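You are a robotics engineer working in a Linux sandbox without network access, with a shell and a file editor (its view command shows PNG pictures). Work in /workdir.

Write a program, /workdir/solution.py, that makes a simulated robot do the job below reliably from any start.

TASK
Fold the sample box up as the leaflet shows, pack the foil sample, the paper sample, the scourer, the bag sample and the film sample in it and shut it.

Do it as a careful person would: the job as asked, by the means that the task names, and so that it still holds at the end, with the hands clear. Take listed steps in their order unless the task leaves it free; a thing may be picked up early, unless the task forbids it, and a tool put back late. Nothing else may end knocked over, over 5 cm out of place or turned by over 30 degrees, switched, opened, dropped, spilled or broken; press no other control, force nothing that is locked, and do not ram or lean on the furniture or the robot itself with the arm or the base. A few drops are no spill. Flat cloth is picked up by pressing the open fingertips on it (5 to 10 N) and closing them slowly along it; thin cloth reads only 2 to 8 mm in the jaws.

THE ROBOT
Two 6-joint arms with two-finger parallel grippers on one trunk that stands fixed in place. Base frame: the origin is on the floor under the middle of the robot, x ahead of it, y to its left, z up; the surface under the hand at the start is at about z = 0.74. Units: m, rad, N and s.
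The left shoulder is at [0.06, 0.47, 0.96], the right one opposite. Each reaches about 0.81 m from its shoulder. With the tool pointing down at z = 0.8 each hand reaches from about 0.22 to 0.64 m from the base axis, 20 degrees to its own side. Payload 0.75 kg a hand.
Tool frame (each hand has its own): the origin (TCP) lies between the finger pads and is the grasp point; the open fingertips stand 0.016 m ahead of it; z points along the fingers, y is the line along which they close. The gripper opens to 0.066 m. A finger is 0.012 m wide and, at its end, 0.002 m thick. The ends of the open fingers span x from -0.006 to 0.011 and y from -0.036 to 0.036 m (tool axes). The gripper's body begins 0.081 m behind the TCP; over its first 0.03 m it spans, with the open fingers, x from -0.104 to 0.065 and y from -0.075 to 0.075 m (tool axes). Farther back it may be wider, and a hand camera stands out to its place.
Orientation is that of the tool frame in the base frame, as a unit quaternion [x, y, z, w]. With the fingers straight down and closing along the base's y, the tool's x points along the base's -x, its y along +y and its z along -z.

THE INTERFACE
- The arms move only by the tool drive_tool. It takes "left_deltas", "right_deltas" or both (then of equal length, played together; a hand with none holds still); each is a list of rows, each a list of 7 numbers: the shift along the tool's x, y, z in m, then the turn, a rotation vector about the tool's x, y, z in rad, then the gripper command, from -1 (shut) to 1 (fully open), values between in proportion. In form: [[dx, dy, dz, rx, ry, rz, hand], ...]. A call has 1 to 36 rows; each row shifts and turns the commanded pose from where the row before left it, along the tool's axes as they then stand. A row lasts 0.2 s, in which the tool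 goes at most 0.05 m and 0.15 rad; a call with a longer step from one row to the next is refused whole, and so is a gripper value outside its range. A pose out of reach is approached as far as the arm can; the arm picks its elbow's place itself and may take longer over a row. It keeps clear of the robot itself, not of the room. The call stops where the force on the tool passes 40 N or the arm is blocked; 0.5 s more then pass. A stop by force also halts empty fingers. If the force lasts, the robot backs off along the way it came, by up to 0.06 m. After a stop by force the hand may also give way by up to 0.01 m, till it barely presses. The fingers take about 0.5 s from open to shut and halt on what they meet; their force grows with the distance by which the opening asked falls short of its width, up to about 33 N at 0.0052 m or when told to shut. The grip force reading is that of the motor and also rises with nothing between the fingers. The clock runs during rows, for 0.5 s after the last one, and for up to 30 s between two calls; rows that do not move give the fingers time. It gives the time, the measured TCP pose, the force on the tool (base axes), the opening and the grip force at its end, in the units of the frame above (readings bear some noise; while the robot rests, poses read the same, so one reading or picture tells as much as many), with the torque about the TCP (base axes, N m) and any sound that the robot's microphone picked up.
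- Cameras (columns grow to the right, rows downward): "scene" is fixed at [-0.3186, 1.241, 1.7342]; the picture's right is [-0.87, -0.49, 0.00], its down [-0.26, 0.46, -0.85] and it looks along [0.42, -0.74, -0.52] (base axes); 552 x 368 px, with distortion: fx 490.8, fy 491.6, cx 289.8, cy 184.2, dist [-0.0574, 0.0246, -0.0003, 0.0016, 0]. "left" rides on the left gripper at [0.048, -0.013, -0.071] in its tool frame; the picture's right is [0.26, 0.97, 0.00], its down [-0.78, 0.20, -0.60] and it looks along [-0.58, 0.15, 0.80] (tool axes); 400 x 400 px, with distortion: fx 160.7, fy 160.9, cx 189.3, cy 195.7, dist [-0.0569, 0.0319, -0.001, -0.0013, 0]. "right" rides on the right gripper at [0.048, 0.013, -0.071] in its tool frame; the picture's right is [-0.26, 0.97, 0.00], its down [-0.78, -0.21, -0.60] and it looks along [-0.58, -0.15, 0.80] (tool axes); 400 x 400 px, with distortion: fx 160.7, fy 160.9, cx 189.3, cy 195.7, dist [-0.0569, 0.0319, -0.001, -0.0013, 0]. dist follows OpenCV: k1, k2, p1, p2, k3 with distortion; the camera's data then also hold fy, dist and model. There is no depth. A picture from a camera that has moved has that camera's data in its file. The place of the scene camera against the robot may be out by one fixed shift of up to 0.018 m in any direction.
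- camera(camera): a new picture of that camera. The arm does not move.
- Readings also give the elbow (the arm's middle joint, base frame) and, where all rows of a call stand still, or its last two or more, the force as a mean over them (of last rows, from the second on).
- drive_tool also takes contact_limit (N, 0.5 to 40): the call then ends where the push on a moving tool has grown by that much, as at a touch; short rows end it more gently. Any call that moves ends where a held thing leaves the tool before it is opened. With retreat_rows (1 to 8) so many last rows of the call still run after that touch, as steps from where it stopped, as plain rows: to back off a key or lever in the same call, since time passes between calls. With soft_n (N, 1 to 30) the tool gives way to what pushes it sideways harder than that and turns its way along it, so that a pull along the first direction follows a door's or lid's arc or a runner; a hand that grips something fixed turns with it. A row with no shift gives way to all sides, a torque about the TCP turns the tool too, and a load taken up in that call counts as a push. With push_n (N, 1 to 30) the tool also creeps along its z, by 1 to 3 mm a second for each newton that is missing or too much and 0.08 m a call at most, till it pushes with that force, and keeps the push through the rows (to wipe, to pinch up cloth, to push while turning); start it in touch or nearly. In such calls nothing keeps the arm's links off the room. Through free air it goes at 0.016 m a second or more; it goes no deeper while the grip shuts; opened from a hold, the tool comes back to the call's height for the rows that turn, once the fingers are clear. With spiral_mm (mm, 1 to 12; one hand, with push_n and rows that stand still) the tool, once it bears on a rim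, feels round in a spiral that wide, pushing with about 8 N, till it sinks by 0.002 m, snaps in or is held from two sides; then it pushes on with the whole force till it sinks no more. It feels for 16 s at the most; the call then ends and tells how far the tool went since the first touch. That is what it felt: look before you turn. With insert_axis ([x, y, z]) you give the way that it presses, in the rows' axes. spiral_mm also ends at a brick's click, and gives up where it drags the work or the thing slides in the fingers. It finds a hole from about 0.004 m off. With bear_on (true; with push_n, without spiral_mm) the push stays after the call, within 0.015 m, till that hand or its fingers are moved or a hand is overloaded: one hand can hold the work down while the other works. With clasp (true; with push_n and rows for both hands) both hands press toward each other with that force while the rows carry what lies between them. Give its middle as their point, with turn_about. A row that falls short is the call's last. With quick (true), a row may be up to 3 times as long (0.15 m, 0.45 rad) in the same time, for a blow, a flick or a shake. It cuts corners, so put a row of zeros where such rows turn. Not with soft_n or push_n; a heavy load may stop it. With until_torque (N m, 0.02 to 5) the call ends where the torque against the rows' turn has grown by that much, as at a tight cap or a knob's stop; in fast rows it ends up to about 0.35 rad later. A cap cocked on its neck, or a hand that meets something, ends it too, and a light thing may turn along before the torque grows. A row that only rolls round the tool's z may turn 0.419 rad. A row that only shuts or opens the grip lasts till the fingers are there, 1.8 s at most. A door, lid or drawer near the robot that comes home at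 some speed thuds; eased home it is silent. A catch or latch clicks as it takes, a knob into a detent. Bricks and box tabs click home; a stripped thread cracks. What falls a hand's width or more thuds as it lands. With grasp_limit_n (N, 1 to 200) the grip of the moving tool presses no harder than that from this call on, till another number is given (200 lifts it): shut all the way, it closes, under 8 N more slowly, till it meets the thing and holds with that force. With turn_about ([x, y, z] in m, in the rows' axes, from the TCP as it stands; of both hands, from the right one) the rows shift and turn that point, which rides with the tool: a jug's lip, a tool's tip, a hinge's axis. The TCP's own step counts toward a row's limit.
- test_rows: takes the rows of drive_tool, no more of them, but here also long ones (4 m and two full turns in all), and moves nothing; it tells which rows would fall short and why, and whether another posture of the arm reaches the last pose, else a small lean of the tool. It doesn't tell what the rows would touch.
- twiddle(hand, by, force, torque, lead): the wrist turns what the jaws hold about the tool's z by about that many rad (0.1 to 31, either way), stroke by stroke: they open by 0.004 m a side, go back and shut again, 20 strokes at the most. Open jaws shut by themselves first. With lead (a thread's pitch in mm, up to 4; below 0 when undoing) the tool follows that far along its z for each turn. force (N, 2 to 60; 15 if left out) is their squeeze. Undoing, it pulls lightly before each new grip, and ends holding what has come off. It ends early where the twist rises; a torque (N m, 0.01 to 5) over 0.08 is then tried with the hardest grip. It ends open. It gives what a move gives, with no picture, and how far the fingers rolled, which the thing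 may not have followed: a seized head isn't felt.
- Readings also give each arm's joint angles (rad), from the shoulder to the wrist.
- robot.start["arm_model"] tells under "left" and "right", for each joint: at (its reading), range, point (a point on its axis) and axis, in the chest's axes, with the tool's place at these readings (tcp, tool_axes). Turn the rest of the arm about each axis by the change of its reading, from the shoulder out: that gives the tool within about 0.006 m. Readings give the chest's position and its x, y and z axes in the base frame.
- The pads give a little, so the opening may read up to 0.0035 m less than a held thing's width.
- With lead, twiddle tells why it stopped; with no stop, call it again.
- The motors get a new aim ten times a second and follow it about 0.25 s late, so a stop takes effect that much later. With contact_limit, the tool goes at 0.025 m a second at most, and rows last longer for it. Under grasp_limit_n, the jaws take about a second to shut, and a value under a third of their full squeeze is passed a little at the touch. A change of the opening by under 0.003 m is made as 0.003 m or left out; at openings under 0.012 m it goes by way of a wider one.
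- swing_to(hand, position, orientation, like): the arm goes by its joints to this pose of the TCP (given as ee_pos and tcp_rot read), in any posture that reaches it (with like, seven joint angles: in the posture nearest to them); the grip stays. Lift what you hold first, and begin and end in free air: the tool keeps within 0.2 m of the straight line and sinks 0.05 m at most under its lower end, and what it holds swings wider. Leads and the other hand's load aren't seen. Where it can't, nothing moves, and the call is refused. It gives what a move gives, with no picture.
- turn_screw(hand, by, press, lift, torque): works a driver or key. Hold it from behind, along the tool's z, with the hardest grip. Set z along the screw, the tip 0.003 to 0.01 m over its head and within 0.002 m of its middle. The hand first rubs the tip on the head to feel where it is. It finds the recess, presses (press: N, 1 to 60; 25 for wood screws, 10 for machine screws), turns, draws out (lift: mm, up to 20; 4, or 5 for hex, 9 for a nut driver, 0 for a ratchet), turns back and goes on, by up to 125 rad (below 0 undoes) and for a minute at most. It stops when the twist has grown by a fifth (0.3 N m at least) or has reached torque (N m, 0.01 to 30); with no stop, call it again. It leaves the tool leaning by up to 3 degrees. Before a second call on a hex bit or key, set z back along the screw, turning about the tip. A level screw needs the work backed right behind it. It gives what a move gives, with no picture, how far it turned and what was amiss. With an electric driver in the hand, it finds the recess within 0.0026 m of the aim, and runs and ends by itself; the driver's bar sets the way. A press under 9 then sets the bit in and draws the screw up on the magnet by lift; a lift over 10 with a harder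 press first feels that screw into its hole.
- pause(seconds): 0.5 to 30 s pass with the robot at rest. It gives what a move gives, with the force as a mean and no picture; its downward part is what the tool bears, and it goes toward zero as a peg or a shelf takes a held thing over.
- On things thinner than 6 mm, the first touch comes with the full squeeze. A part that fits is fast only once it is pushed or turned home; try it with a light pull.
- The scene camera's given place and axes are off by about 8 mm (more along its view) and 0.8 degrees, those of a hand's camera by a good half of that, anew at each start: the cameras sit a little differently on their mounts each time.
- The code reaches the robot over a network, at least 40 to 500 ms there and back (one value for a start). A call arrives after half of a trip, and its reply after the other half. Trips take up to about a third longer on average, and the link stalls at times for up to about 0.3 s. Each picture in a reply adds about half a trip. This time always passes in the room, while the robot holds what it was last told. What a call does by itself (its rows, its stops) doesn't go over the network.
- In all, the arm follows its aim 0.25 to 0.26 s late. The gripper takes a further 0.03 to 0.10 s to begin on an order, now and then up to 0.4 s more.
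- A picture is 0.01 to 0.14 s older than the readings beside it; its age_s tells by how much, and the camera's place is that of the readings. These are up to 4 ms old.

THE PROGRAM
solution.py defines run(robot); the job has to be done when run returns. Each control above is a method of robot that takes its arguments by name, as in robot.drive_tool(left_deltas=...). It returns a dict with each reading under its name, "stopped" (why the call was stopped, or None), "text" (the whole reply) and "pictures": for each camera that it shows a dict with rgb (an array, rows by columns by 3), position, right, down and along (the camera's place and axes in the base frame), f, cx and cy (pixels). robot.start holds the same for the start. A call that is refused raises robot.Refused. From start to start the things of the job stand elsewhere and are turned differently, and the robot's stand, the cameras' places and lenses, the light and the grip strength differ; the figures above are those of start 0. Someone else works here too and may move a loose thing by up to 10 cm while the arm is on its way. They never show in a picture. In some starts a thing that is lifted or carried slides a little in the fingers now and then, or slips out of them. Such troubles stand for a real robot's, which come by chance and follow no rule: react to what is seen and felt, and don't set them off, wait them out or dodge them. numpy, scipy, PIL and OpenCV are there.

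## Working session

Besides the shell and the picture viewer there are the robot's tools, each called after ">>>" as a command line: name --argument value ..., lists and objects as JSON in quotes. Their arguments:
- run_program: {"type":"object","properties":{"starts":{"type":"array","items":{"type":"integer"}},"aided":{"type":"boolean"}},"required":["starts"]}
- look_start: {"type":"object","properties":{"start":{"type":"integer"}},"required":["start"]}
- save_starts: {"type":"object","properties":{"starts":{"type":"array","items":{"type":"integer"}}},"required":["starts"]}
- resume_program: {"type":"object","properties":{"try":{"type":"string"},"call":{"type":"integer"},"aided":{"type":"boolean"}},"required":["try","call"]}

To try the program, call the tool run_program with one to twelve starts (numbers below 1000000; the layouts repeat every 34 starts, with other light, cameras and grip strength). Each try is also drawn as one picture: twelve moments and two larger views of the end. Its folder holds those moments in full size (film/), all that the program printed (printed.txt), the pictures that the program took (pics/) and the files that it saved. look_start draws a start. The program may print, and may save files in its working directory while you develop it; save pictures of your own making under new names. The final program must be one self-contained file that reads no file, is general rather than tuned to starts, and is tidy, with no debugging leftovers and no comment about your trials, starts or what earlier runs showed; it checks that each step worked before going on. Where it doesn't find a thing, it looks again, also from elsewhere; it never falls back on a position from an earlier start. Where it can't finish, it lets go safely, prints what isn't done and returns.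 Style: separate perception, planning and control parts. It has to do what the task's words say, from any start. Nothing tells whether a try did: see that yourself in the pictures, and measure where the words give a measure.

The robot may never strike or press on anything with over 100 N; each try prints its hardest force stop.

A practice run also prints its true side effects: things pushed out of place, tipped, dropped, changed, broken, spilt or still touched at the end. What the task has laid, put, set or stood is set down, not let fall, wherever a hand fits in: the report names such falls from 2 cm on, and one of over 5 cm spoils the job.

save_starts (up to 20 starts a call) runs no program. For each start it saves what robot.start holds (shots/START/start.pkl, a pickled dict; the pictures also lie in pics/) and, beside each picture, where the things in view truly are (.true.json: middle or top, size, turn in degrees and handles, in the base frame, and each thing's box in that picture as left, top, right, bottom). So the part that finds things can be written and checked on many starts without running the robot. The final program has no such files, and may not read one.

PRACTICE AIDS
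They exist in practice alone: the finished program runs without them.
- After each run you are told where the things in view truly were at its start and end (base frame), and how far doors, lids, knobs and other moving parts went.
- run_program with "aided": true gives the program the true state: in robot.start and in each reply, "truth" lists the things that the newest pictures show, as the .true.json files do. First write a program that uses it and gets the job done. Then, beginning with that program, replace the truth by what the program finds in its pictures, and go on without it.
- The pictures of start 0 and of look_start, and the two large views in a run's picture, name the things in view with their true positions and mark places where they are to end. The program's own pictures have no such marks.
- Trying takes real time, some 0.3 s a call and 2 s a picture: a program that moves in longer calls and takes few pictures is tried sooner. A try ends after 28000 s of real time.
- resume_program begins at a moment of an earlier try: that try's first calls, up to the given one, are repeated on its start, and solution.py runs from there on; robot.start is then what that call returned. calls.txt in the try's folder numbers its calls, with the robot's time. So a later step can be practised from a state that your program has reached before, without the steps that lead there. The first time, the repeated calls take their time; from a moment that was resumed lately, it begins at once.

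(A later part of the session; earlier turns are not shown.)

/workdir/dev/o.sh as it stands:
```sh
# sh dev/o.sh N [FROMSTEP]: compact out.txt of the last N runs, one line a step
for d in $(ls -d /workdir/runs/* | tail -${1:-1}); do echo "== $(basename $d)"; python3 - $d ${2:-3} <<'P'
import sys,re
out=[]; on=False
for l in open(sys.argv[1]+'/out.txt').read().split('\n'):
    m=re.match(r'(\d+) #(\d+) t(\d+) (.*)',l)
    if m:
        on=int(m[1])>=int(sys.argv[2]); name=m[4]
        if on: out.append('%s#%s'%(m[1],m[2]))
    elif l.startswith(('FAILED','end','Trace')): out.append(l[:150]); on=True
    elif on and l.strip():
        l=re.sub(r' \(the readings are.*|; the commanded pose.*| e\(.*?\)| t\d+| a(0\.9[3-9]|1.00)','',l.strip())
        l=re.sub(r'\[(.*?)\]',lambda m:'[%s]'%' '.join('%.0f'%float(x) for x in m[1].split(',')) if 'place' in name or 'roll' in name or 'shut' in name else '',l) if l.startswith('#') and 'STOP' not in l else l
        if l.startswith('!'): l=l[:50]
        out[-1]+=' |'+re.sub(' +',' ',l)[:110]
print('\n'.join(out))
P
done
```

>>> run_program --starts '[34,37,40,44,47,55]' --aided true

```text
start 34: the program ran to its end; ended at 1262 s after 712 calls; force stops 1, the hardest at 40 N; side effects: none; picture: runs/094_start34/film.png
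truly, at the start (base frame, m): sample box middle [0.411, 0.006, 0.741], turned -156.0 degrees; foil sample middle [0.556, 0.268, 0.751], turned 87.0 degrees; sample box inside top [0.411, 0.005, 0.743], turned -156.0 degrees; paper sample middle [0.346, 0.368, 0.751], turned -34.0 degrees; scourer middle [0.46, -0.527, 0.751], turned -113.0 degrees; bag sample middle [0.34, -0.399, 0.753], turned 0.0 degrees; film sample middle [0.501, -0.401, 0.753], turned -14.0 degrees; sample box right lid wing middle [0.39, -0.257, 0.741], turned to 0.0 degrees (shut 90.0, open 0.0); sample box lid flap middle [0.547, -0.3, 0.741], turned to 0.0 degrees (shut 90.0, open 0.0); sample box lid middle [0.503, -0.202, 0.741], turned to 0.0 degrees (shut 90.0, open 0.0); sample box right back ear middle [0.333, -0.154, 0.741], turned to 0.0 degrees (shut 90.0, open 0.0); sample box right front ear middle [0.239, 0.056, 0.741], turned to -0.0 degrees (shut 90.0, open 0.0); sample box back wall middle [0.458, -0.1, 0.741], turned to -0.0 degrees (shut 90.0, open 0.0); sample box right side middle [0.286, -0.049, 0.741], turned to 0.0 degrees (shut 90.0, open 0.0); sample box front wall middle [0.363, 0.113, 0.741], turned to -0.0 degrees (shut 90.0, open 0.0); sample box wall top middle [0.35, 0.141, 0.741], turned to -0.0 degrees (shut 90.0, open 0.0)
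truly, at the end (base frame, m): sample box middle [0.394, 0.035, 0.741], turned 180.0 degrees; foil sample middle [0.456, 0.028, 0.754], turned 89.0 degrees; sample box inside top [0.394, 0.034, 0.743], turned 180.0 degrees; paper sample middle [0.41, 0.031, 0.754], turned 91.0 degrees; sample box wall top middle [0.395, 0.121, 0.797], turned to 82.6 degrees (shut 90.0, open 0.0); sample box front wall middle [0.395, 0.125, 0.769], turned to 89.6 degrees (shut 90.0, open 0.0); sample box inner wall middle [0.395, 0.118, 0.77], turned to 97.8 degrees (shut 90.0, open 0.0); sample box lid flap middle [0.395, 0.114, 0.772], turned to 85.9 degrees (shut 90.0, open 0.0); sample box back wall middle [0.394, -0.055, 0.769], turned to 87.7 degrees (shut 90.0, open 0.0); sample box right back ear middle [0.314, -0.05, 0.769], turned to 89.5 degrees (shut 90.0, open 0.0); sample box lid middle [0.394, 0.028, 0.796], turned to 92.6 degrees (shut 90.0, open 0.0); sample box left back ear middle [0.474, -0.051, 0.769], turned to 89.5 degrees (shut 90.0, open 0.0); sample box right lid wing middle [0.289, 0.032, 0.774], turned to 88.1 degrees (shut 90.0, open 0.0); sample box right side middle [0.285, 0.036, 0.769], turned to 89.3 degrees (shut 90.0, open 0.0); sample box left side middle [0.503, 0.035, 0.769], turned to 89.9 degrees (shut 90.0, open 0.0)
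truly, parts that move: sample box right lid wing turns from 90 (shut) to 0 (open) degrees: 0 at the start, 0 to 170 on the way, 88.1 at the end; sample box lid flap turns from 90 (shut) to 0 (open) degrees: 0 at the start, 0 to 108 on the way, 85.9 at the end; sample box lid turns from 90 (shut) to 0 (open) degrees: 0 at the start, -1.1 to 92.7 on the way, 92.6 at the end; sample box right back ear turns from 90 (shut) to 0 (open) degrees: 0 at the start, -68.2 to 172 on the way, 89.5 at the end; sample box right front ear turns from 90 (shut) to 0 (open) degrees: -0 at the start, -68.3 to 172 on the way, 89.6 at the end; sample box back wall turns from 90 (shut) to 0 (open) degrees: -0 at the start, -0.1 to 90.5 on the way, 87.7 at the end; sample box right side turns from 90 (shut) to 0 (open) degrees: 0 at the start, 0 to 159.1 on the way, 89.3 at the end; sample box front wall turns from 90 (shut) to 0 (open) degrees: -0 at the start, -0.1 to 90.6 on the way, 89.6 at the end
Backing off: stopped in row 6 (right hand): the force on the tool passed its limit at 40 N (the readings are from after the stop); the commanded pose is now the measured one

start 37: the program ran to its end; ended at 673 s after 351 calls; force stops 2, the hardest at 40 N; side effects: none; picture: runs/094_start37/film.png
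truly, at the start (base frame, m): sample box middle [0.34, -0.067, 0.741], turned 172.0 degrees; foil sample middle [0.304, 0.271, 0.751], turned 126.0 degrees; sample box inside top [0.34, -0.069, 0.743], turned 172.0 degrees; paper sample middle [0.644, 0.222, 0.751], turned -25.0 degrees; scourer middle [0.477, -0.569, 0.751], turned 58.0 degrees; bag sample middle [0.275, -0.479, 0.753], turned -17.0 degrees; film sample middle [0.516, -0.475, 0.753], turned -4.0 degrees; sample box lid flap middle [0.295, -0.399, 0.741], turned to 0.0 degrees (shut 90.0, open 0.0); sample box lid middle [0.309, -0.293, 0.741], turned to 0.0 degrees (shut 90.0, open 0.0); sample box left lid wing middle [0.434, -0.314, 0.741], turned to 0.0 degrees (shut 90.0, open 0.0); sample box front wall middle [0.356, 0.049, 0.741], turned to -0.0 degrees (shut 90.0, open 0.0); sample box wall top middle [0.36, 0.079, 0.741], turned to -0.0 degrees (shut 90.0, open 0.0); sample box inner wall middle [0.364, 0.109, 0.741], turned to -0.0 degrees (shut 90.0, open 0.0); sample box left front ear middle [0.491, 0.028, 0.741], turned to -0.0 degrees (shut 90.0, open 0.0); sample box right lid wing middle [0.184, -0.28, 0.741], turned to 0.0 degrees (shut 90.0, open 0.0); sample box right front ear middle [0.22, 0.065, 0.741], turned to -0.0 degrees (shut 90.0, open 0.0)
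truly, at the end (base frame, m): sample box middle [0.444, -0.026, 0.742], turned -178.0 degrees; foil sample middle [0.38, 0.371, 0.751], turned 0.0 degrees; sample box inside top [0.444, -0.027, 0.743], turned -178.0 degrees; paper sample middle [0.464, 0.295, 0.751], turned 179.0 degrees; scourer middle [0.477, -0.569, 0.751], turned 58.0 degrees; bag sample middle [0.275, -0.479, 0.753], turned -17.0 degrees; film sample middle [0.516, -0.475, 0.753], turned -4.0 degrees; sample box right lid wing middle [0.326, -0.262, 0.742], turned to 0.0 degrees (shut 90.0, open 0.0); sample box lid flap middle [0.456, -0.361, 0.742], turned to 0.0 degrees (shut 90.0, open 0.0); sample box lid middle [0.452, -0.254, 0.741], turned to 0.0 degrees (shut 90.0, open 0.0); sample box inner wall middle [0.438, 0.152, 0.744], turned to 4.5 degrees (shut 90.0, open 0.0); sample box right back ear middle [0.367, -0.111, 0.769], turned to 97.2 degrees (shut 90.0, open 0.0); sample box back wall middle [0.448, -0.142, 0.742], turned to 0.0 degrees (shut 90.0, open 0.0); sample box wall top middle [0.439, 0.122, 0.742], turned to 0.2 degrees (shut 90.0, open 0.0); sample box left lid wing middle [0.578, -0.253, 0.742], turned to 0.1 degrees (shut 90.0, open 0.0); sample box right front ear middle [0.361, 0.056, 0.769], turned to 92.4 degrees (shut 90.0, open 0.0)
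truly, parts that move: sample box lid flap turns from 90 (shut) to 0 (open) degrees: 0 at the start, 0 to 0 on the way, 0 at the end; sample box lid turns from 90 (shut) to 0 (open) degrees: 0 at the start, -0.1 to 0 on the way, 0 at the end; sample box left lid wing turns from 90 (shut) to 0 (open) degrees: 0 at the start, 0 to 0.1 on the way, 0.1 at the end; sample box front wall turns from 90 (shut) to 0 (open) degrees: -0 at the start, -0.1 to 0.2 on the way, -0 at the end; sample box wall top turns from 90 (shut) to 0 (open) degrees: -0 at the start, -0 to 11.9 on the way, 0.2 at the end; sample box inner wall turns from 90 (shut) to 0 (open) degrees: -0 at the start, -0.1 to 21.7 on the way, 4.5 at the end; sample box left front ear turns from 90 (shut) to 0 (open) degrees: -0 at the start, -75.6 to 172 on the way, 96.6 at the end; sample box right lid wing turns from 90 (shut) to 0 (open) degrees: 0 at the start, 0 to 0 on the way, 0 at the end
Backing off: stopped in row 3 (left hand): the force on the tool passed its limit at 40 N (the readings are from after the stop); the commanded pose is now the measured one
Backing off: stopped in row 5 (right hand): the force on the tool passed its limit at 40 N (the readings are from after the stop); the commanded pose is now the measured one
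Backing off: the left hand cannot reach [444. 142. 775.]

start 40: the program ran to its end; ended at 549 s after 373 calls; force stops 2, the hardest at 40 N; side effects: none; picture: runs/094_start40/film.png
truly, at the start (base frame, m): sample box middle [0.42, -0.022, 0.741], turned 171.0 degrees; foil sample middle [0.388, 0.267, 0.751], turned -72.0 degrees; sample box inside top [0.42, -0.023, 0.743], turned 171.0 degrees; paper sample middle [0.537, 0.336, 0.751], turned 48.0 degrees; scourer middle [0.484, -0.537, 0.751], turned -53.0 degrees; bag sample middle [0.371, -0.419, 0.753], turned 10.0 degrees; film sample middle [0.563, -0.407, 0.753], turned 13.0 degrees; sample box right front ear middle [0.302, 0.112, 0.741], turned to -0.0 degrees (shut 90.0, open 0.0); sample box front wall middle [0.437, 0.094, 0.741], turned to -0.0 degrees (shut 90.0, open 0.0); sample box wall top middle [0.442, 0.124, 0.741], turned to -0.0 degrees (shut 90.0, open 0.0); sample box right side middle [0.285, -0.001, 0.741], turned to 0.0 degrees (shut 90.0, open 0.0); sample box inner wall middle [0.446, 0.154, 0.741], turned to -0.0 degrees (shut 90.0, open 0.0); sample box lid middle [0.386, -0.247, 0.741], turned to 0.0 degrees (shut 90.0, open 0.0); sample box back wall middle [0.403, -0.137, 0.741], turned to -0.0 degrees (shut 90.0, open 0.0); sample box right lid wing middle [0.261, -0.232, 0.741], turned to 0.0 degrees (shut 90.0, open 0.0); sample box lid flap middle [0.37, -0.353, 0.741], turned to 0.0 degrees (shut 90.0, open 0.0)
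truly, at the end (base frame, m): sample box middle [0.449, 0.004, 0.742], turned 170.0 degrees; foil sample middle [0.406, 0.377, 0.751], turned -60.0 degrees; sample box inside top [0.449, 0.002, 0.743], turned 170.0 degrees; paper sample middle [0.537, 0.336, 0.751], turned 48.0 degrees; scourer middle [0.484, -0.537, 0.751], turned -53.0 degrees; bag sample middle [0.398, -0.483, 0.753], turned 30.0 degrees; film sample middle [0.563, -0.407, 0.753], turned 13.0 degrees; sample box lid flap middle [0.39, -0.326, 0.742], turned to 0.0 degrees (shut 90.0, open 0.0); sample box lid middle [0.409, -0.221, 0.741], turned to 0.0 degrees (shut 90.0, open 0.0); sample box right lid wing middle [0.284, -0.202, 0.742], turned to 0.1 degrees (shut 90.0, open 0.0); sample box inner wall middle [0.48, 0.179, 0.744], turned to 4.4 degrees (shut 90.0, open 0.0); sample box left lid wing middle [0.532, -0.246, 0.742], turned to 0.0 degrees (shut 90.0, open 0.0); sample box right front ear middle [0.383, 0.103, 0.772], turned to 90.2 degrees (shut 90.0, open 0.0); sample box wall top middle [0.475, 0.149, 0.742], turned to 0.2 degrees (shut 90.0, open 0.0); sample box back wall middle [0.428, -0.111, 0.741], turned to 0.0 degrees (shut 90.0, open 0.0); sample box front wall middle [0.47, 0.119, 0.742], turned to -0.0 degrees (shut 90.0, open 0.0)
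truly, parts that move: sample box right front ear turns from 90 (shut) to 0 (open) degrees: -0 at the start, -34.3 to 172 on the way, 90.2 at the end; sample box front wall turns from 90 (shut) to 0 (open) degrees: -0 at the start, -0.1 to 0.5 on the way, -0 at the end; sample box wall top turns from 90 (shut) to 0 (open) degrees: -0 at the start, -0 to 10.6 on the way, 0.2 at the end; sample box right side turns from 90 (shut) to 0 (open) degrees: 0 at the start, 0 to 148.3 on the way, 84.9 at the end; sample box inner wall turns from 90 (shut) to 0 (open) degrees: -0 at the start, -0.1 to 22.4 on the way, 4.4 at the end; sample box lid turns from 90 (shut) to 0 (open) degrees: 0 at the start, 0 to 0 on the way, 0 at the end; sample box back wall turns from 90 (shut) to 0 (open) degrees: -0 at the start, -0 to 0.1 on the way, 0 at the end; sample box right lid wing turns from 90 (shut) to 0 (open) degrees: 0 at the start, 0 to 0.1 on the way, 0.1 at the end
Backing off: stopped in row 3 (left hand): the force on the tool passed its limit at 40 N (the readings are from after the stop); the commanded pose is now the measured one
Backing off: stopped in row 3 (left hand): the force on the tool passed its limit at 40 N (the readings are from after the stop); the commanded pose is now the measured one
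Backing off: the jaws missed the near front ear
Backing off: the left hand cannot reach [477. 161. 776.]

start 44: the program ran to its end; ended at 1124 s after 643 calls; force stops 0; side effects: none; picture: runs/094_start44/film.png
truly, at the start (base frame, m): sample box middle [0.441, 0.032, 0.741], turned -176.0 degrees; foil sample middle [0.368, 0.314, 0.751], turned 165.0 degrees; sample box inside top [0.441, 0.03, 0.743], turned -176.0 degrees; paper sample middle [0.55, 0.291, 0.751], turned -37.0 degrees; scourer middle [0.399, -0.509, 0.751], turned 163.0 degrees; bag sample middle [0.343, -0.37, 0.753], turned -2.0 degrees; film sample middle [0.518, -0.391, 0.753], turned 6.0 degrees; sample box right lid wing middle [0.333, -0.208, 0.741], turned to 0.0 degrees (shut 90.0, open 0.0); sample box right side middle [0.305, 0.022, 0.741], turned to 0.0 degrees (shut 90.0, open 0.0); sample box lid middle [0.458, -0.196, 0.741], turned to 0.0 degrees (shut 90.0, open 0.0); sample box right front ear middle [0.296, 0.137, 0.741], turned to -0.0 degrees (shut 90.0, open 0.0); sample box lid flap middle [0.466, -0.302, 0.741], turned to 0.0 degrees (shut 90.0, open 0.0); sample box right back ear middle [0.313, -0.093, 0.741], turned to 0.0 degrees (shut 90.0, open 0.0); sample box back wall middle [0.45, -0.084, 0.741], turned to -0.0 degrees (shut 90.0, open 0.0); sample box front wall middle [0.432, 0.149, 0.741], turned to -0.0 degrees (shut 90.0, open 0.0); sample box wall top middle [0.43, 0.179, 0.741], turned to -0.0 degrees (shut 90.0, open 0.0)
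truly, at the end (base frame, m): sample box middle [0.398, 0.032, 0.741], turned 180.0 degrees; foil sample middle [0.459, 0.028, 0.754], turned -91.0 degrees; sample box inside top [0.398, 0.031, 0.743], turned 180.0 degrees; paper sample middle [0.414, 0.025, 0.754], turned 90.0 degrees; sample box wall top middle [0.398, 0.118, 0.797], turned to 81.8 degrees (shut 90.0, open 0.0); sample box front wall middle [0.398, 0.122, 0.769], turned to 89.6 degrees (shut 90.0, open 0.0); sample box inner wall middle [0.398, 0.115, 0.77], turned to 98.6 degrees (shut 90.0, open 0.0); sample box lid flap middle [0.398, 0.11, 0.774], turned to 86.5 degrees (shut 90.0, open 0.0); sample box back wall middle [0.397, -0.058, 0.769], turned to 87.7 degrees (shut 90.0, open 0.0); sample box right back ear middle [0.317, -0.053, 0.769], turned to 89.5 degrees (shut 90.0, open 0.0); sample box lid middle [0.398, 0.025, 0.797], turned to 92.0 degrees (shut 90.0, open 0.0); sample box left back ear middle [0.477, -0.054, 0.769], turned to 89.5 degrees (shut 90.0, open 0.0); sample box right lid wing middle [0.292, 0.03, 0.775], turned to 88.1 degrees (shut 90.0, open 0.0); sample box right side middle [0.289, 0.033, 0.769], turned to 89.9 degrees (shut 90.0, open 0.0); sample box left side middle [0.507, 0.031, 0.769], turned to 90.0 degrees (shut 90.0, open 0.0)
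truly, parts that move: sample box right lid wing turns from 90 (shut) to 0 (open) degrees: 0 at the start, 0 to 171.1 on the way, 88.1 at the end; sample box right side turns from 90 (shut) to 0 (open) degrees: 0 at the start, 0 to 160.1 on the way, 89.9 at the end; sample box lid turns from 90 (shut) to 0 (open) degrees: 0 at the start, -3.7 to 92 on the way, 92 at the end; sample box right front ear turns from 90 (shut) to 0 (open) degrees: -0 at the start, -72.7 to 172 on the way, 89.6 at the end; sample box lid flap turns from 90 (shut) to 0 (open) degrees: 0 at the start, 0 to 110.3 on the way, 86.5 at the end; sample box right back ear turns from 90 (shut) to 0 (open) degrees: 0 at the start, -72.7 to 172 on the way, 89.5 at the end; sample box back wall turns from 90 (shut) to 0 (open) degrees: -0 at the start, -0.3 to 90.5 on the way, 87.7 at the end; sample box front wall turns from 90 (shut) to 0 (open) degrees: -0 at the start, -0.1 to 90.6 on the way, 89.6 at the end

start 47: the program ran to its end; ended at 611 s after 397 calls; force stops 2, the hardest at 40 N; side effects: none; picture: runs/094_start47/film.png
truly, at the start (base frame, m): sample box middle [0.394, 0.005, 0.741], turned 151.0 degrees; foil sample middle [0.402, 0.365, 0.751], turned -87.0 degrees; sample box inside top [0.393, 0.004, 0.743], turned 151.0 degrees; paper sample middle [0.552, 0.275, 0.751], turned -108.0 degrees; scourer middle [0.613, -0.445, 0.751], turned -124.0 degrees; bag sample middle [0.413, -0.34, 0.753], turned 40.0 degrees; film sample middle [0.568, -0.33, 0.753], turned 22.0 degrees; sample box left lid wing middle [0.392, -0.258, 0.741], turned to 0.0 degrees (shut 90.0, open 0.0); sample box left back ear middle [0.458, -0.161, 0.741], turned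 to 0.0 degrees (shut 90.0, open 0.0); sample box lid middle [0.283, -0.194, 0.741], turned to -0.0 degrees (shut 90.0, open 0.0); sample box lid flap middle [0.232, -0.288, 0.741], turned to 0.0 degrees (shut 90.0, open 0.0); sample box back wall middle [0.337, -0.097, 0.741], turned to -0.0 degrees (shut 90.0, open 0.0); sample box right side middle [0.275, 0.072, 0.741], turned to 0.0 degrees (shut 90.0, open 0.0); sample box right front ear middle [0.33, 0.172, 0.741], turned to -0.0 degrees (shut 90.0, open 0.0); sample box left side middle [0.514, -0.061, 0.741], turned to 0.0 degrees (shut 90.0, open 0.0); sample box right back ear middle [0.219, -0.029, 0.741], turned to 0.0 degrees (shut 90.0, open 0.0)
truly, at the end (base frame, m): sample box middle [0.456, 0.007, 0.742], turned 163.0 degrees; foil sample middle [0.402, 0.365, 0.751], turned -87.0 degrees; sample box inside top [0.455, 0.005, 0.743], turned 163.0 degrees; paper sample middle [0.481, 0.347, 0.751], turned -90.0 degrees; scourer middle [0.613, -0.445, 0.751], turned -124.0 degrees; bag sample middle [0.477, -0.511, 0.753], turned 29.0 degrees; film sample middle [0.5, -0.42, 0.753], turned 30.0 degrees; sample box lid flap middle [0.355, -0.313, 0.742], turned to 0.0 degrees (shut 90.0, open 0.0); sample box lid middle [0.387, -0.211, 0.741], turned to 0.0 degrees (shut 90.0, open 0.0); sample box left lid wing middle [0.507, -0.252, 0.742], turned to 0.1 degrees (shut 90.0, open 0.0); sample box right lid wing middle [0.266, -0.176, 0.742], turned to 0.1 degrees (shut 90.0, open 0.0); sample box right front ear middle [0.402, 0.113, 0.773], turned to 91.1 degrees (shut 90.0, open 0.0); sample box inner wall middle [0.509, 0.176, 0.744], turned to 4.1 degrees (shut 90.0, open 0.0); sample box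 wall top middle [0.5, 0.148, 0.742], turned to 0.2 degrees (shut 90.0, open 0.0); sample box back wall middle [0.421, -0.105, 0.742], turned to 0.0 degrees (shut 90.0, open 0.0); sample box front wall middle [0.491, 0.118, 0.742], turned to -0.0 degrees (shut 90.0, open 0.0)
truly, parts that move: sample box left lid wing turns from 90 (shut) to 0 (open) degrees: 0 at the start, 0 to 0.1 on the way, 0.1 at the end; sample box left back ear turns from 90 (shut) to 0 (open) degrees: 0 at the start, -74.6 to 172 on the way, 92.7 at the end; sample box lid turns from 90 (shut) to 0 (open) degrees: -0 at the start, -0.1 to -0 on the way, 0 at the end; sample box lid flap turns from 90 (shut) to 0 (open) degrees: 0 at the start, 0 to 0 on the way, 0 at the end; sample box back wall turns from 90 (shut) to 0 (open) degrees: -0 at the start, -0.2 to 0.1 on the way, 0 at the end; sample box right side turns from 90 (shut) to 0 (open) degrees: 0 at the start, 0 to 161 on the way, 82.6 at the end; sample box right front ear turns from 90 (shut) to 0 (open) degrees: -0 at the start, -77.5 to 172 on the way, 91.1 at the end; sample box left side turns from 90 (shut) to 0 (open) degrees: 0 at the start, 0 to 160.3 on the way, 86.8 at the end
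Backing off: stopped in row 3 (left hand): the force on the tool passed its limit at 40 N (the readings are from after the stop); the commanded pose is now the measured one
Backing off: stopped in row 3 (right hand): the force on the tool passed its limit at 40 N (the readings are from after the stop); the commanded pose is now the measured one
Backing off: the left hand cannot reach [510. 161. 775.]

start 55: the program ran to its end; ended at 1285 s after 679 calls; force stops 1, the hardest at 40 N; side effects: none; picture: runs/094_start55/film.png
truly, at the start (base frame, m): sample box middle [0.377, 0.08, 0.741], turned 168.0 degrees; foil sample middle [0.519, 0.334, 0.751], turned -171.0 degrees; sample box inside top [0.376, 0.078, 0.743], turned 168.0 degrees; paper sample middle [0.326, 0.386, 0.751], turned 147.0 degrees; scourer middle [0.452, -0.486, 0.751], turned 41.0 degrees; bag sample middle [0.388, -0.327, 0.753], turned -1.0 degrees; film sample middle [0.56, -0.293, 0.753], turned 16.0 degrees; sample box right side middle [0.243, 0.108, 0.741], turned to 0.0 degrees (shut 90.0, open 0.0); sample box front wall middle [0.401, 0.194, 0.741], turned to -0.0 degrees (shut 90.0, open 0.0); sample box back wall middle [0.353, -0.034, 0.741], turned to -0.0 degrees (shut 90.0, open 0.0); sample box right front ear middle [0.267, 0.221, 0.741], turned to -0.0 degrees (shut 90.0, open 0.0); sample box wall top middle [0.407, 0.224, 0.741], turned to -0.0 degrees (shut 90.0, open 0.0); sample box lid middle [0.33, -0.143, 0.741], turned to 0.0 degrees (shut 90.0, open 0.0); sample box right back ear middle [0.22, -0.005, 0.741], turned to 0.0 degrees (shut 90.0, open 0.0); sample box inner wall middle [0.413, 0.254, 0.741], turned to -0.0 degrees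 (shut 90.0, open 0.0); sample box left side middle [0.511, 0.052, 0.741], turned to 0.0 degrees (shut 90.0, open 0.0)
truly, at the end (base frame, m): sample box middle [0.391, 0.033, 0.741], turned -180.0 degrees; foil sample middle [0.453, 0.026, 0.754], turned 90.0 degrees; sample box inside top [0.391, 0.031, 0.743], turned -180.0 degrees; paper sample middle [0.407, 0.026, 0.754], turned -90.0 degrees; sample box wall top middle [0.391, 0.119, 0.797], turned to 83.8 degrees (shut 90.0, open 0.0); sample box front wall middle [0.391, 0.122, 0.769], turned to 89.6 degrees (shut 90.0, open 0.0); sample box inner wall middle [0.391, 0.116, 0.77], turned to 96.6 degrees (shut 90.0, open 0.0); sample box lid flap middle [0.391, 0.111, 0.772], turned to 85.8 degrees (shut 90.0, open 0.0); sample box back wall middle [0.391, -0.057, 0.769], turned to 87.7 degrees (shut 90.0, open 0.0); sample box right back ear middle [0.311, -0.053, 0.769], turned to 89.5 degrees (shut 90.0, open 0.0); sample box lid middle [0.391, 0.026, 0.796], turned to 92.7 degrees (shut 90.0, open 0.0); sample box left back ear middle [0.471, -0.053, 0.769], turned to 89.5 degrees (shut 90.0, open 0.0); sample box right lid wing middle [0.286, 0.029, 0.774], turned to 88.6 degrees (shut 90.0, open 0.0); sample box right side middle [0.282, 0.033, 0.769], turned to 89.8 degrees (shut 90.0, open 0.0); sample box left side middle [0.5, 0.033, 0.769], turned to 89.9 degrees (shut 90.0, open 0.0)
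truly, parts that move: sample box right side turns from 90 (shut) to 0 (open) degrees: 0 at the start, 0 to 159.9 on the way, 89.8 at the end; sample box front wall turns from 90 (shut) to 0 (open) degrees: -0 at the start, -0.1 to 90.5 on the way, 89.6 at the end; sample box back wall turns from 90 (shut) to 0 (open) degrees: -0 at the start, -0.2 to 90.6 on the way, 87.7 at the end; sample box right front ear turns from 90 (shut) to 0 (open) degrees: -0 at the start, -72.1 to 172 on the way, 89.6 at the end; sample box wall top turns from 90 (shut) to 0 (open) degrees: -0 at the start, -0 to 88.7 on the way, 83.8 at the end; sample box lid turns from 90 (shut) to 0 (open) degrees: 0 at the start, -1.4 to 92.7 on the way, 92.7 at the end; sample box right back ear turns from 90 (shut) to 0 (open) degrees: 0 at the start, -72.1 to 172 on the way, 89.5 at the end; sample box inner wall turns from 90 (shut) to 0 (open) degrees: -0 at the start, -0.1 to 134.7 on the way, 96.6 at the end
Backing off: stopped in row 3 (left hand): the force on the tool passed its limit at 40 N (the readings are from after the stop); the commanded pose is now the measured one
```

```bash
cd /workdir; sh dev/o.sh 6 3 | cut -c1-420
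```

```text
== 094_start34
3#74 |#78 [409 2 24] |#90 [348 26 6] |#101 [338 25 2]
4#101 |#119 fs=15/15 |#137 fs=92/89 ffe=-34/-37 fbe=-34/-37
5#137 |#150 STOP stopped in row 7 (left hand): the held thing left the tool |#156 fs=89/87 ffe=101/97 |#180 fs=92/90 fbe=93/92
6#180 |#187 [326 20 2] ~ffe=101/96 |#198 [408 28 -2] ~ffe=101/96 |#209 [417 29 -3] ~ffe=101/96
7#209 |#225 ~ffe=101/96 ns=6/4 |#242 ~ffe=101/96 ns=11/16 |#258 ~ffe=101/96 ns=82/84 nfe=-40/-35 nbe=-35/-35
8#258 |#270 STOP stopped in row 6 (right hand): the force on the tool passed its limit at 40 N |! Backing off: stopped in row 6 (right hand): the  |#285 ~ffe=101/96 ns=81/84 nfe=76/76 ~nbe=-35/-27 |#298 a0.88 ~ffe=101/96 ns=82/84 nfe=92/92 ~nbe=-35/-27 |#322 a0.91 ~ffe=101/96 ns=82/84 nbe=91/92
9#322 |#342 iw=16/15 ~ffe=101/96 |#355 iw=61/58 ~ffe=101/96 |#365 fw=23/22 iw=59/58 ~ffe=101/96
10#365 |#373 STOP stopped in row 3 (left hand): the held thing left the tool |#375 STOP stopped in row 3 (left hand): the held thing left the tool |#387 heard: click, click |#392 latch_front_wall True |#397 [421 8 -2] ~wt=90/83 ~iw=90/96
11#397 |#401 [421 8 -2] ~wt=90/83 ~iw=90/96 |#413 [422 30 -3] ~wt=90/81 ~iw=90/98
12#413 |#429 ~wt=90/81 nw=2/3 |#445 ~wt=90/81 nw=14/18 |#460 ~wt=90/81 fw=2/0 |#477 ~wt=90/81 fw=18/16 |#494 ~wt=90/81 ~iw=90/98 f=25/20 |#509 ~iw=90/98 nw=89/88 |#520 ~iw=90/98 fw=89/90 |#530 ~iw=90/98 f=57/54
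13#530 |#550 ~wt=90/81 ~iw=90/98 bw=17/17
14#550 |#557 [418 37 -6] ~wt=90/81 ~iw=90/98 |#569 [391 30 -0] ~wt=90/79 ~iw=90/100
15#569 |#579 pick_up foil sample g33.1
16#590 |#600 pick_up paper sample g33.3
17#611 |#622 pick_up scourer g41.0
18#633 |#643 pick_up bag sample g25.0
19#654 |#665 pick_up film sample g25.6
20#676 |#680 [392 29 -1] ~wt=90/79 ~iw=90/100 |#711 [393 32 -1] ~wt=90/83 ~iw=90/98 ld=90/93
end #712 t1262 fw=90 wt=83 iw=98 bw=88 ld=93 f=54 fs=90 ffe=90 fbe=90 fw=89 ns=89 nfe=90 nbe=90 nw=88
== 094_start37
3#95 |#99 [344 -64 -7] |#110 [333 22 0]
4#110 |#127 fs=16/17 |#145 fs=92/89 ffe=-34/-37 fbe=-34/-37
5#145 |#158 STOP stopped in row 7 (left hand): the held thing left the tool |#164 fs=91/88 ffe=99/97 |#188 fs=92/90 fbe=95/94
6#188 |#195 [328 22 1] |#206 [411 28 -3]
7#206 |#223 ns=13/17 |#233 STOP stopped in row 3 (left hand): the force on the tool passed its limit at 40 N |! Backing off: stopped in row 3 (left hand): the f |#248 ns=78/80 nfe=19/-8 nbe=-7/-8 |#263 ns=88/88 nfe=-39/-35 nbe=-35/-35
8#263 |#276 STOP stopped in row 5 (right hand): the force on the tool passed its limit at 40 N |! Backing off: stopped in row 5 (right hand): the  |#291 ns=87/88 nfe=77/76 |#304 ns=89/89 nfe=93/93 |#323 STOP stopped in row 7 (right hand): the held thing left the tool |#329 ns=89/89 nbe=97/98
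9#329 |! Backing off: the left hand cannot reach [444. 14
FAILED the right hand cannot reach [392.  64. 993.]
end #351 t672 fw=-0 wt=0 iw=4 bw=0 ld=0 f=0 fs=89 ffe=97 fbe=93 fw=0 ns=89 nfe=92 nbe=97 nw=0
== 094_start40
3#97 |#101 [416 -21 -8] |#112 [342 22 -0]
4#112 |#129 fs=16/18 |#147 fs=89/85 ffe=-33/-35 fbe=-34/-35
5#147 |#165 fs=88/86 ffe=94/91 ~fbe=-34/-27 |#189 fs=89/86 fbe=95/94
6#189 |#196 [338 14 -1] |#207 [409 28 -4] |#218 [416 29 -3]
7#218 |#235 ns=14/16 |#245 STOP stopped in row 3 (left hand): the force on the tool passed its limit at 40 N |! Backing off: stopped in row 3 (left hand): the f |#260 ns=77/80 nfe=15/-12 nbe=-2/-12 |#269 STOP stopped in row 3 (left hand): the force on the tool passed its limit at 40 N |! Backing off: stopped in row 3 (left hand): the f |#284 ns=81/84 nfe=18/-14 nbe=-8/-14
8#284 |! Backing off: the jaws missed the near front ear |#306 a0.90 ns=78/81 nfe=-17/-14 ~nbe=-8/-14 |#327 a0.92 ns=82/85 nfe=90/90 ~nbe=-8/-14 |#351 a0.92 ns=82/85 nbe=90/91
9#351 |! Backing off: the left hand cannot reach [477. 16
FAILED the right hand cannot reach [410.  99. 993.]
end #373 t549 fw=-0 wt=0 iw=4 bw=0 ld=0 f=0 fs=86 ffe=90 fbe=93 fw=0 ns=85 nfe=90 nbe=91 nw=0
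== 094_start44
3#97 |#101 [434 33 4] |#112 [341 27 1]
4#112 |#129 fs=17/17 |#147 fs=91/88 ffe=-33/-36 fbe=-34/-36
5#147 |#165 fs=90/88 ffe=94/91 |#189 fs=91/89 fbe=93/92
6#189 |#196 [332 24 2] |#207 [412 29 -3]
7#207 |#224 ns=13/17 |#240 ns=82/83 nfe=-39/-36 nbe=-35/-36
8#240 |#258 ns=83/84 nfe=91/91 |#282 ns=82/84 nbe=91/92
9#282 |#303 iw=14/14 |#316 iw=60/57 |#326 fw=21/20 iw=58/57
10#326 |#335 STOP stopped in row 3 (left hand): the held thing left the tool |#336 STOP stopped in row 1 (left hand): the held thing left the tool |#348 heard: click, click |#353 latch_front_wall True |#358 [417 9 -4] ~wt=90/84 ~iw=90/95
11#358 |#362 [417 9 -4] ~wt=90/84 ~iw=90/95 |#374 [422 32 -3] ~wt=90/82 ~iw=90/97
12#374 |#392 ~wt=90/82 nw=24/20 |#409 ~wt=90/82 fw=18/21 |#426 ~wt=90/82 ~iw=90/97 f=22/19 |#441 ~iw=90/97 nw=88/88 |#452 ~iw=90/97 fw=90/90 |#462 ~iw=90/97 f=56/55
13#462 |#482 ~wt=90/82 ~iw=90/97 bw=18/18
14#482 |#489 [422 37 -6] ~wt=90/82 ~iw=90/97 |#501 [390 32 -0] ~wt=90/80 ~iw=90/99
15#501 |#511 pick_up foil sample g33.3
16#522 |#532 pick_up paper sample g33.3
17#543 |#554 pick_up scourer g41.2
18#565 |#575 pick_up bag sample g24.9
19#586 |#596 pick_up film sample g25.5
20#607 |#611 [392 30 -0] ~wt=90/80 ~iw=90/99 |#642 [391 32 -1] ~wt=90/82 ~iw=90/99 ld=90/92
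end #643 t1124 fw=90 wt=82 iw=99 bw=88 ld=92 f=86 fs=90 ffe=90 fbe=90 fw=89 ns=90 nfe=90 nbe=90 nw=88
== 094_start47
3#118 |#122 [393 5 -29] |#133 [336 28 -2]
4#133 |#150 fs=15/17 |#168 fs=91/87 ffe=-33/-36 fbe=-33/-36
5#168 |#181 STOP stopped in row 7 (left hand): the held thing left the tool |#187 fs=88/84 ffe=99/95 |#211 fs=90/88 fbe=93/93
6#211 |#218 [326 28 -2] |#229 [409 29 -3] |#241 [420 30 -3]
7#241 |#258 ns=11/17 |#268 STOP stopped in row 3 (left hand): the force on the tool passed its limit at 40 N |! Backing off: stopped in row 3 (left hand): the f |#283 ns=77/79 nfe=19/-8 nbe=-5/-8 |#299 ns=89/90 nfe=-43/-38 nbe=-37/-38
8#299 |#312 STOP stopped in row 3 (right hand): the force on the tool passed its limit at 40 N |! Backing off: stopped in row 3 (right hand): the  |#327 ns=89/90 nfe=77/76 |#340 ns=90/90 nfe=92/92 |#364 ns=79/80 nbe=76/75 |#369 STOP stopped in row 7 (right hand): the held thing left the tool |#375 ns=80/83 nbe=96/97
9#375 |! Backing off: the left hand cannot reach [510. 16
FAILED the right hand cannot reach [435. 106. 993.]
end #397 t610 fw=-0 wt=0 iw=4 bw=0 ld=0 f=0 fs=87 ffe=95 fbe=93 fw=0 ns=83 nfe=91 nbe=97 nw=0
== 094_start55
3#97 |#102 [376 79 -12] |#114 [340 31 -1]
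4#114 |#131 fs=18/19 |#149 fs=92/89 ffe=-34/-37 fbe=-34/-36
5#149 |#167 fs=91/89 ffe=95/92 |#186 STOP stopped in row 7 (right hand): the held thing left the tool |#192 fs=88/85 fbe=100/99
6#192 |#199 [329 29 -2] |#210 [406 30 -3] |#221 [417 30 -3]
7#221 |#237 ns=13/16 |#253 ns=85/85 nfe=-41/-36 nbe=-35/-36
8#253 |#266 STOP stopped in row 3 (left hand): the force on the tool passed its limit at 40 N |! Backing off: stopped in row 3 (left hand): the f |#281 ns=83/84 nfe=75/76 |#294 ns=85/85 nfe=92/92 |#318 a0.92 ns=84/86 nbe=92/92
9#318 |#338 iw=17/16 |#351 iw=61/58 |#361 fw=24/23 iw=61/59
10#361 |#370 STOP stopped in row 3 (left hand): the held thing left the tool |#383 heard: click, click |#388 latch_front_wall True |#393 [428 -5 4]
11#393 |#397 [428 -5 4] |#409 [420 29 -3] ~wt=90/85 ~iw=90/95
12#409 |#427 ~wt=90/85 nw=18/19 |#444 ~wt=90/85 fw=17/18 |#461 ~wt=90/85 ~iw=90/95 f=22/20 |#476 ~iw=90/95 nw=90/89 |#487 ~iw=90/95 fw=90/90 |#497 ~iw=90/95 f=58/56
13#497 |#517 ~wt=90/85 ~iw=90/95 bw=17/17
14#517 |#524 [418 34 -4] ~wt=90/85 ~iw=90/95 |#536 [389 30 -0] ~wt=90/82 ~iw=90/97
15#536 |#546 pick_up foil sample g33.3
16#558 |#568 pick_up paper sample g33.3
17#579 |#590 pick_up scourer g41.0
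18#601 |#611 pick_up bag sample g25.3
19#622 |#632 pick_up film sample g25.6
20#643 |#647 [391 28 -0] ~wt=90/82 ~iw=90/97 |#678 [390 30 -1] ~wt=90/84 ld=90/93 ~fbe=100/90
end #679 t1284 fw=90 wt=84 iw=97 bw=88 ld=93 f=86 fs=90 ffe=90 fbe=90 fw=90 ns=90 nfe=90 nbe=90 nw=89
```

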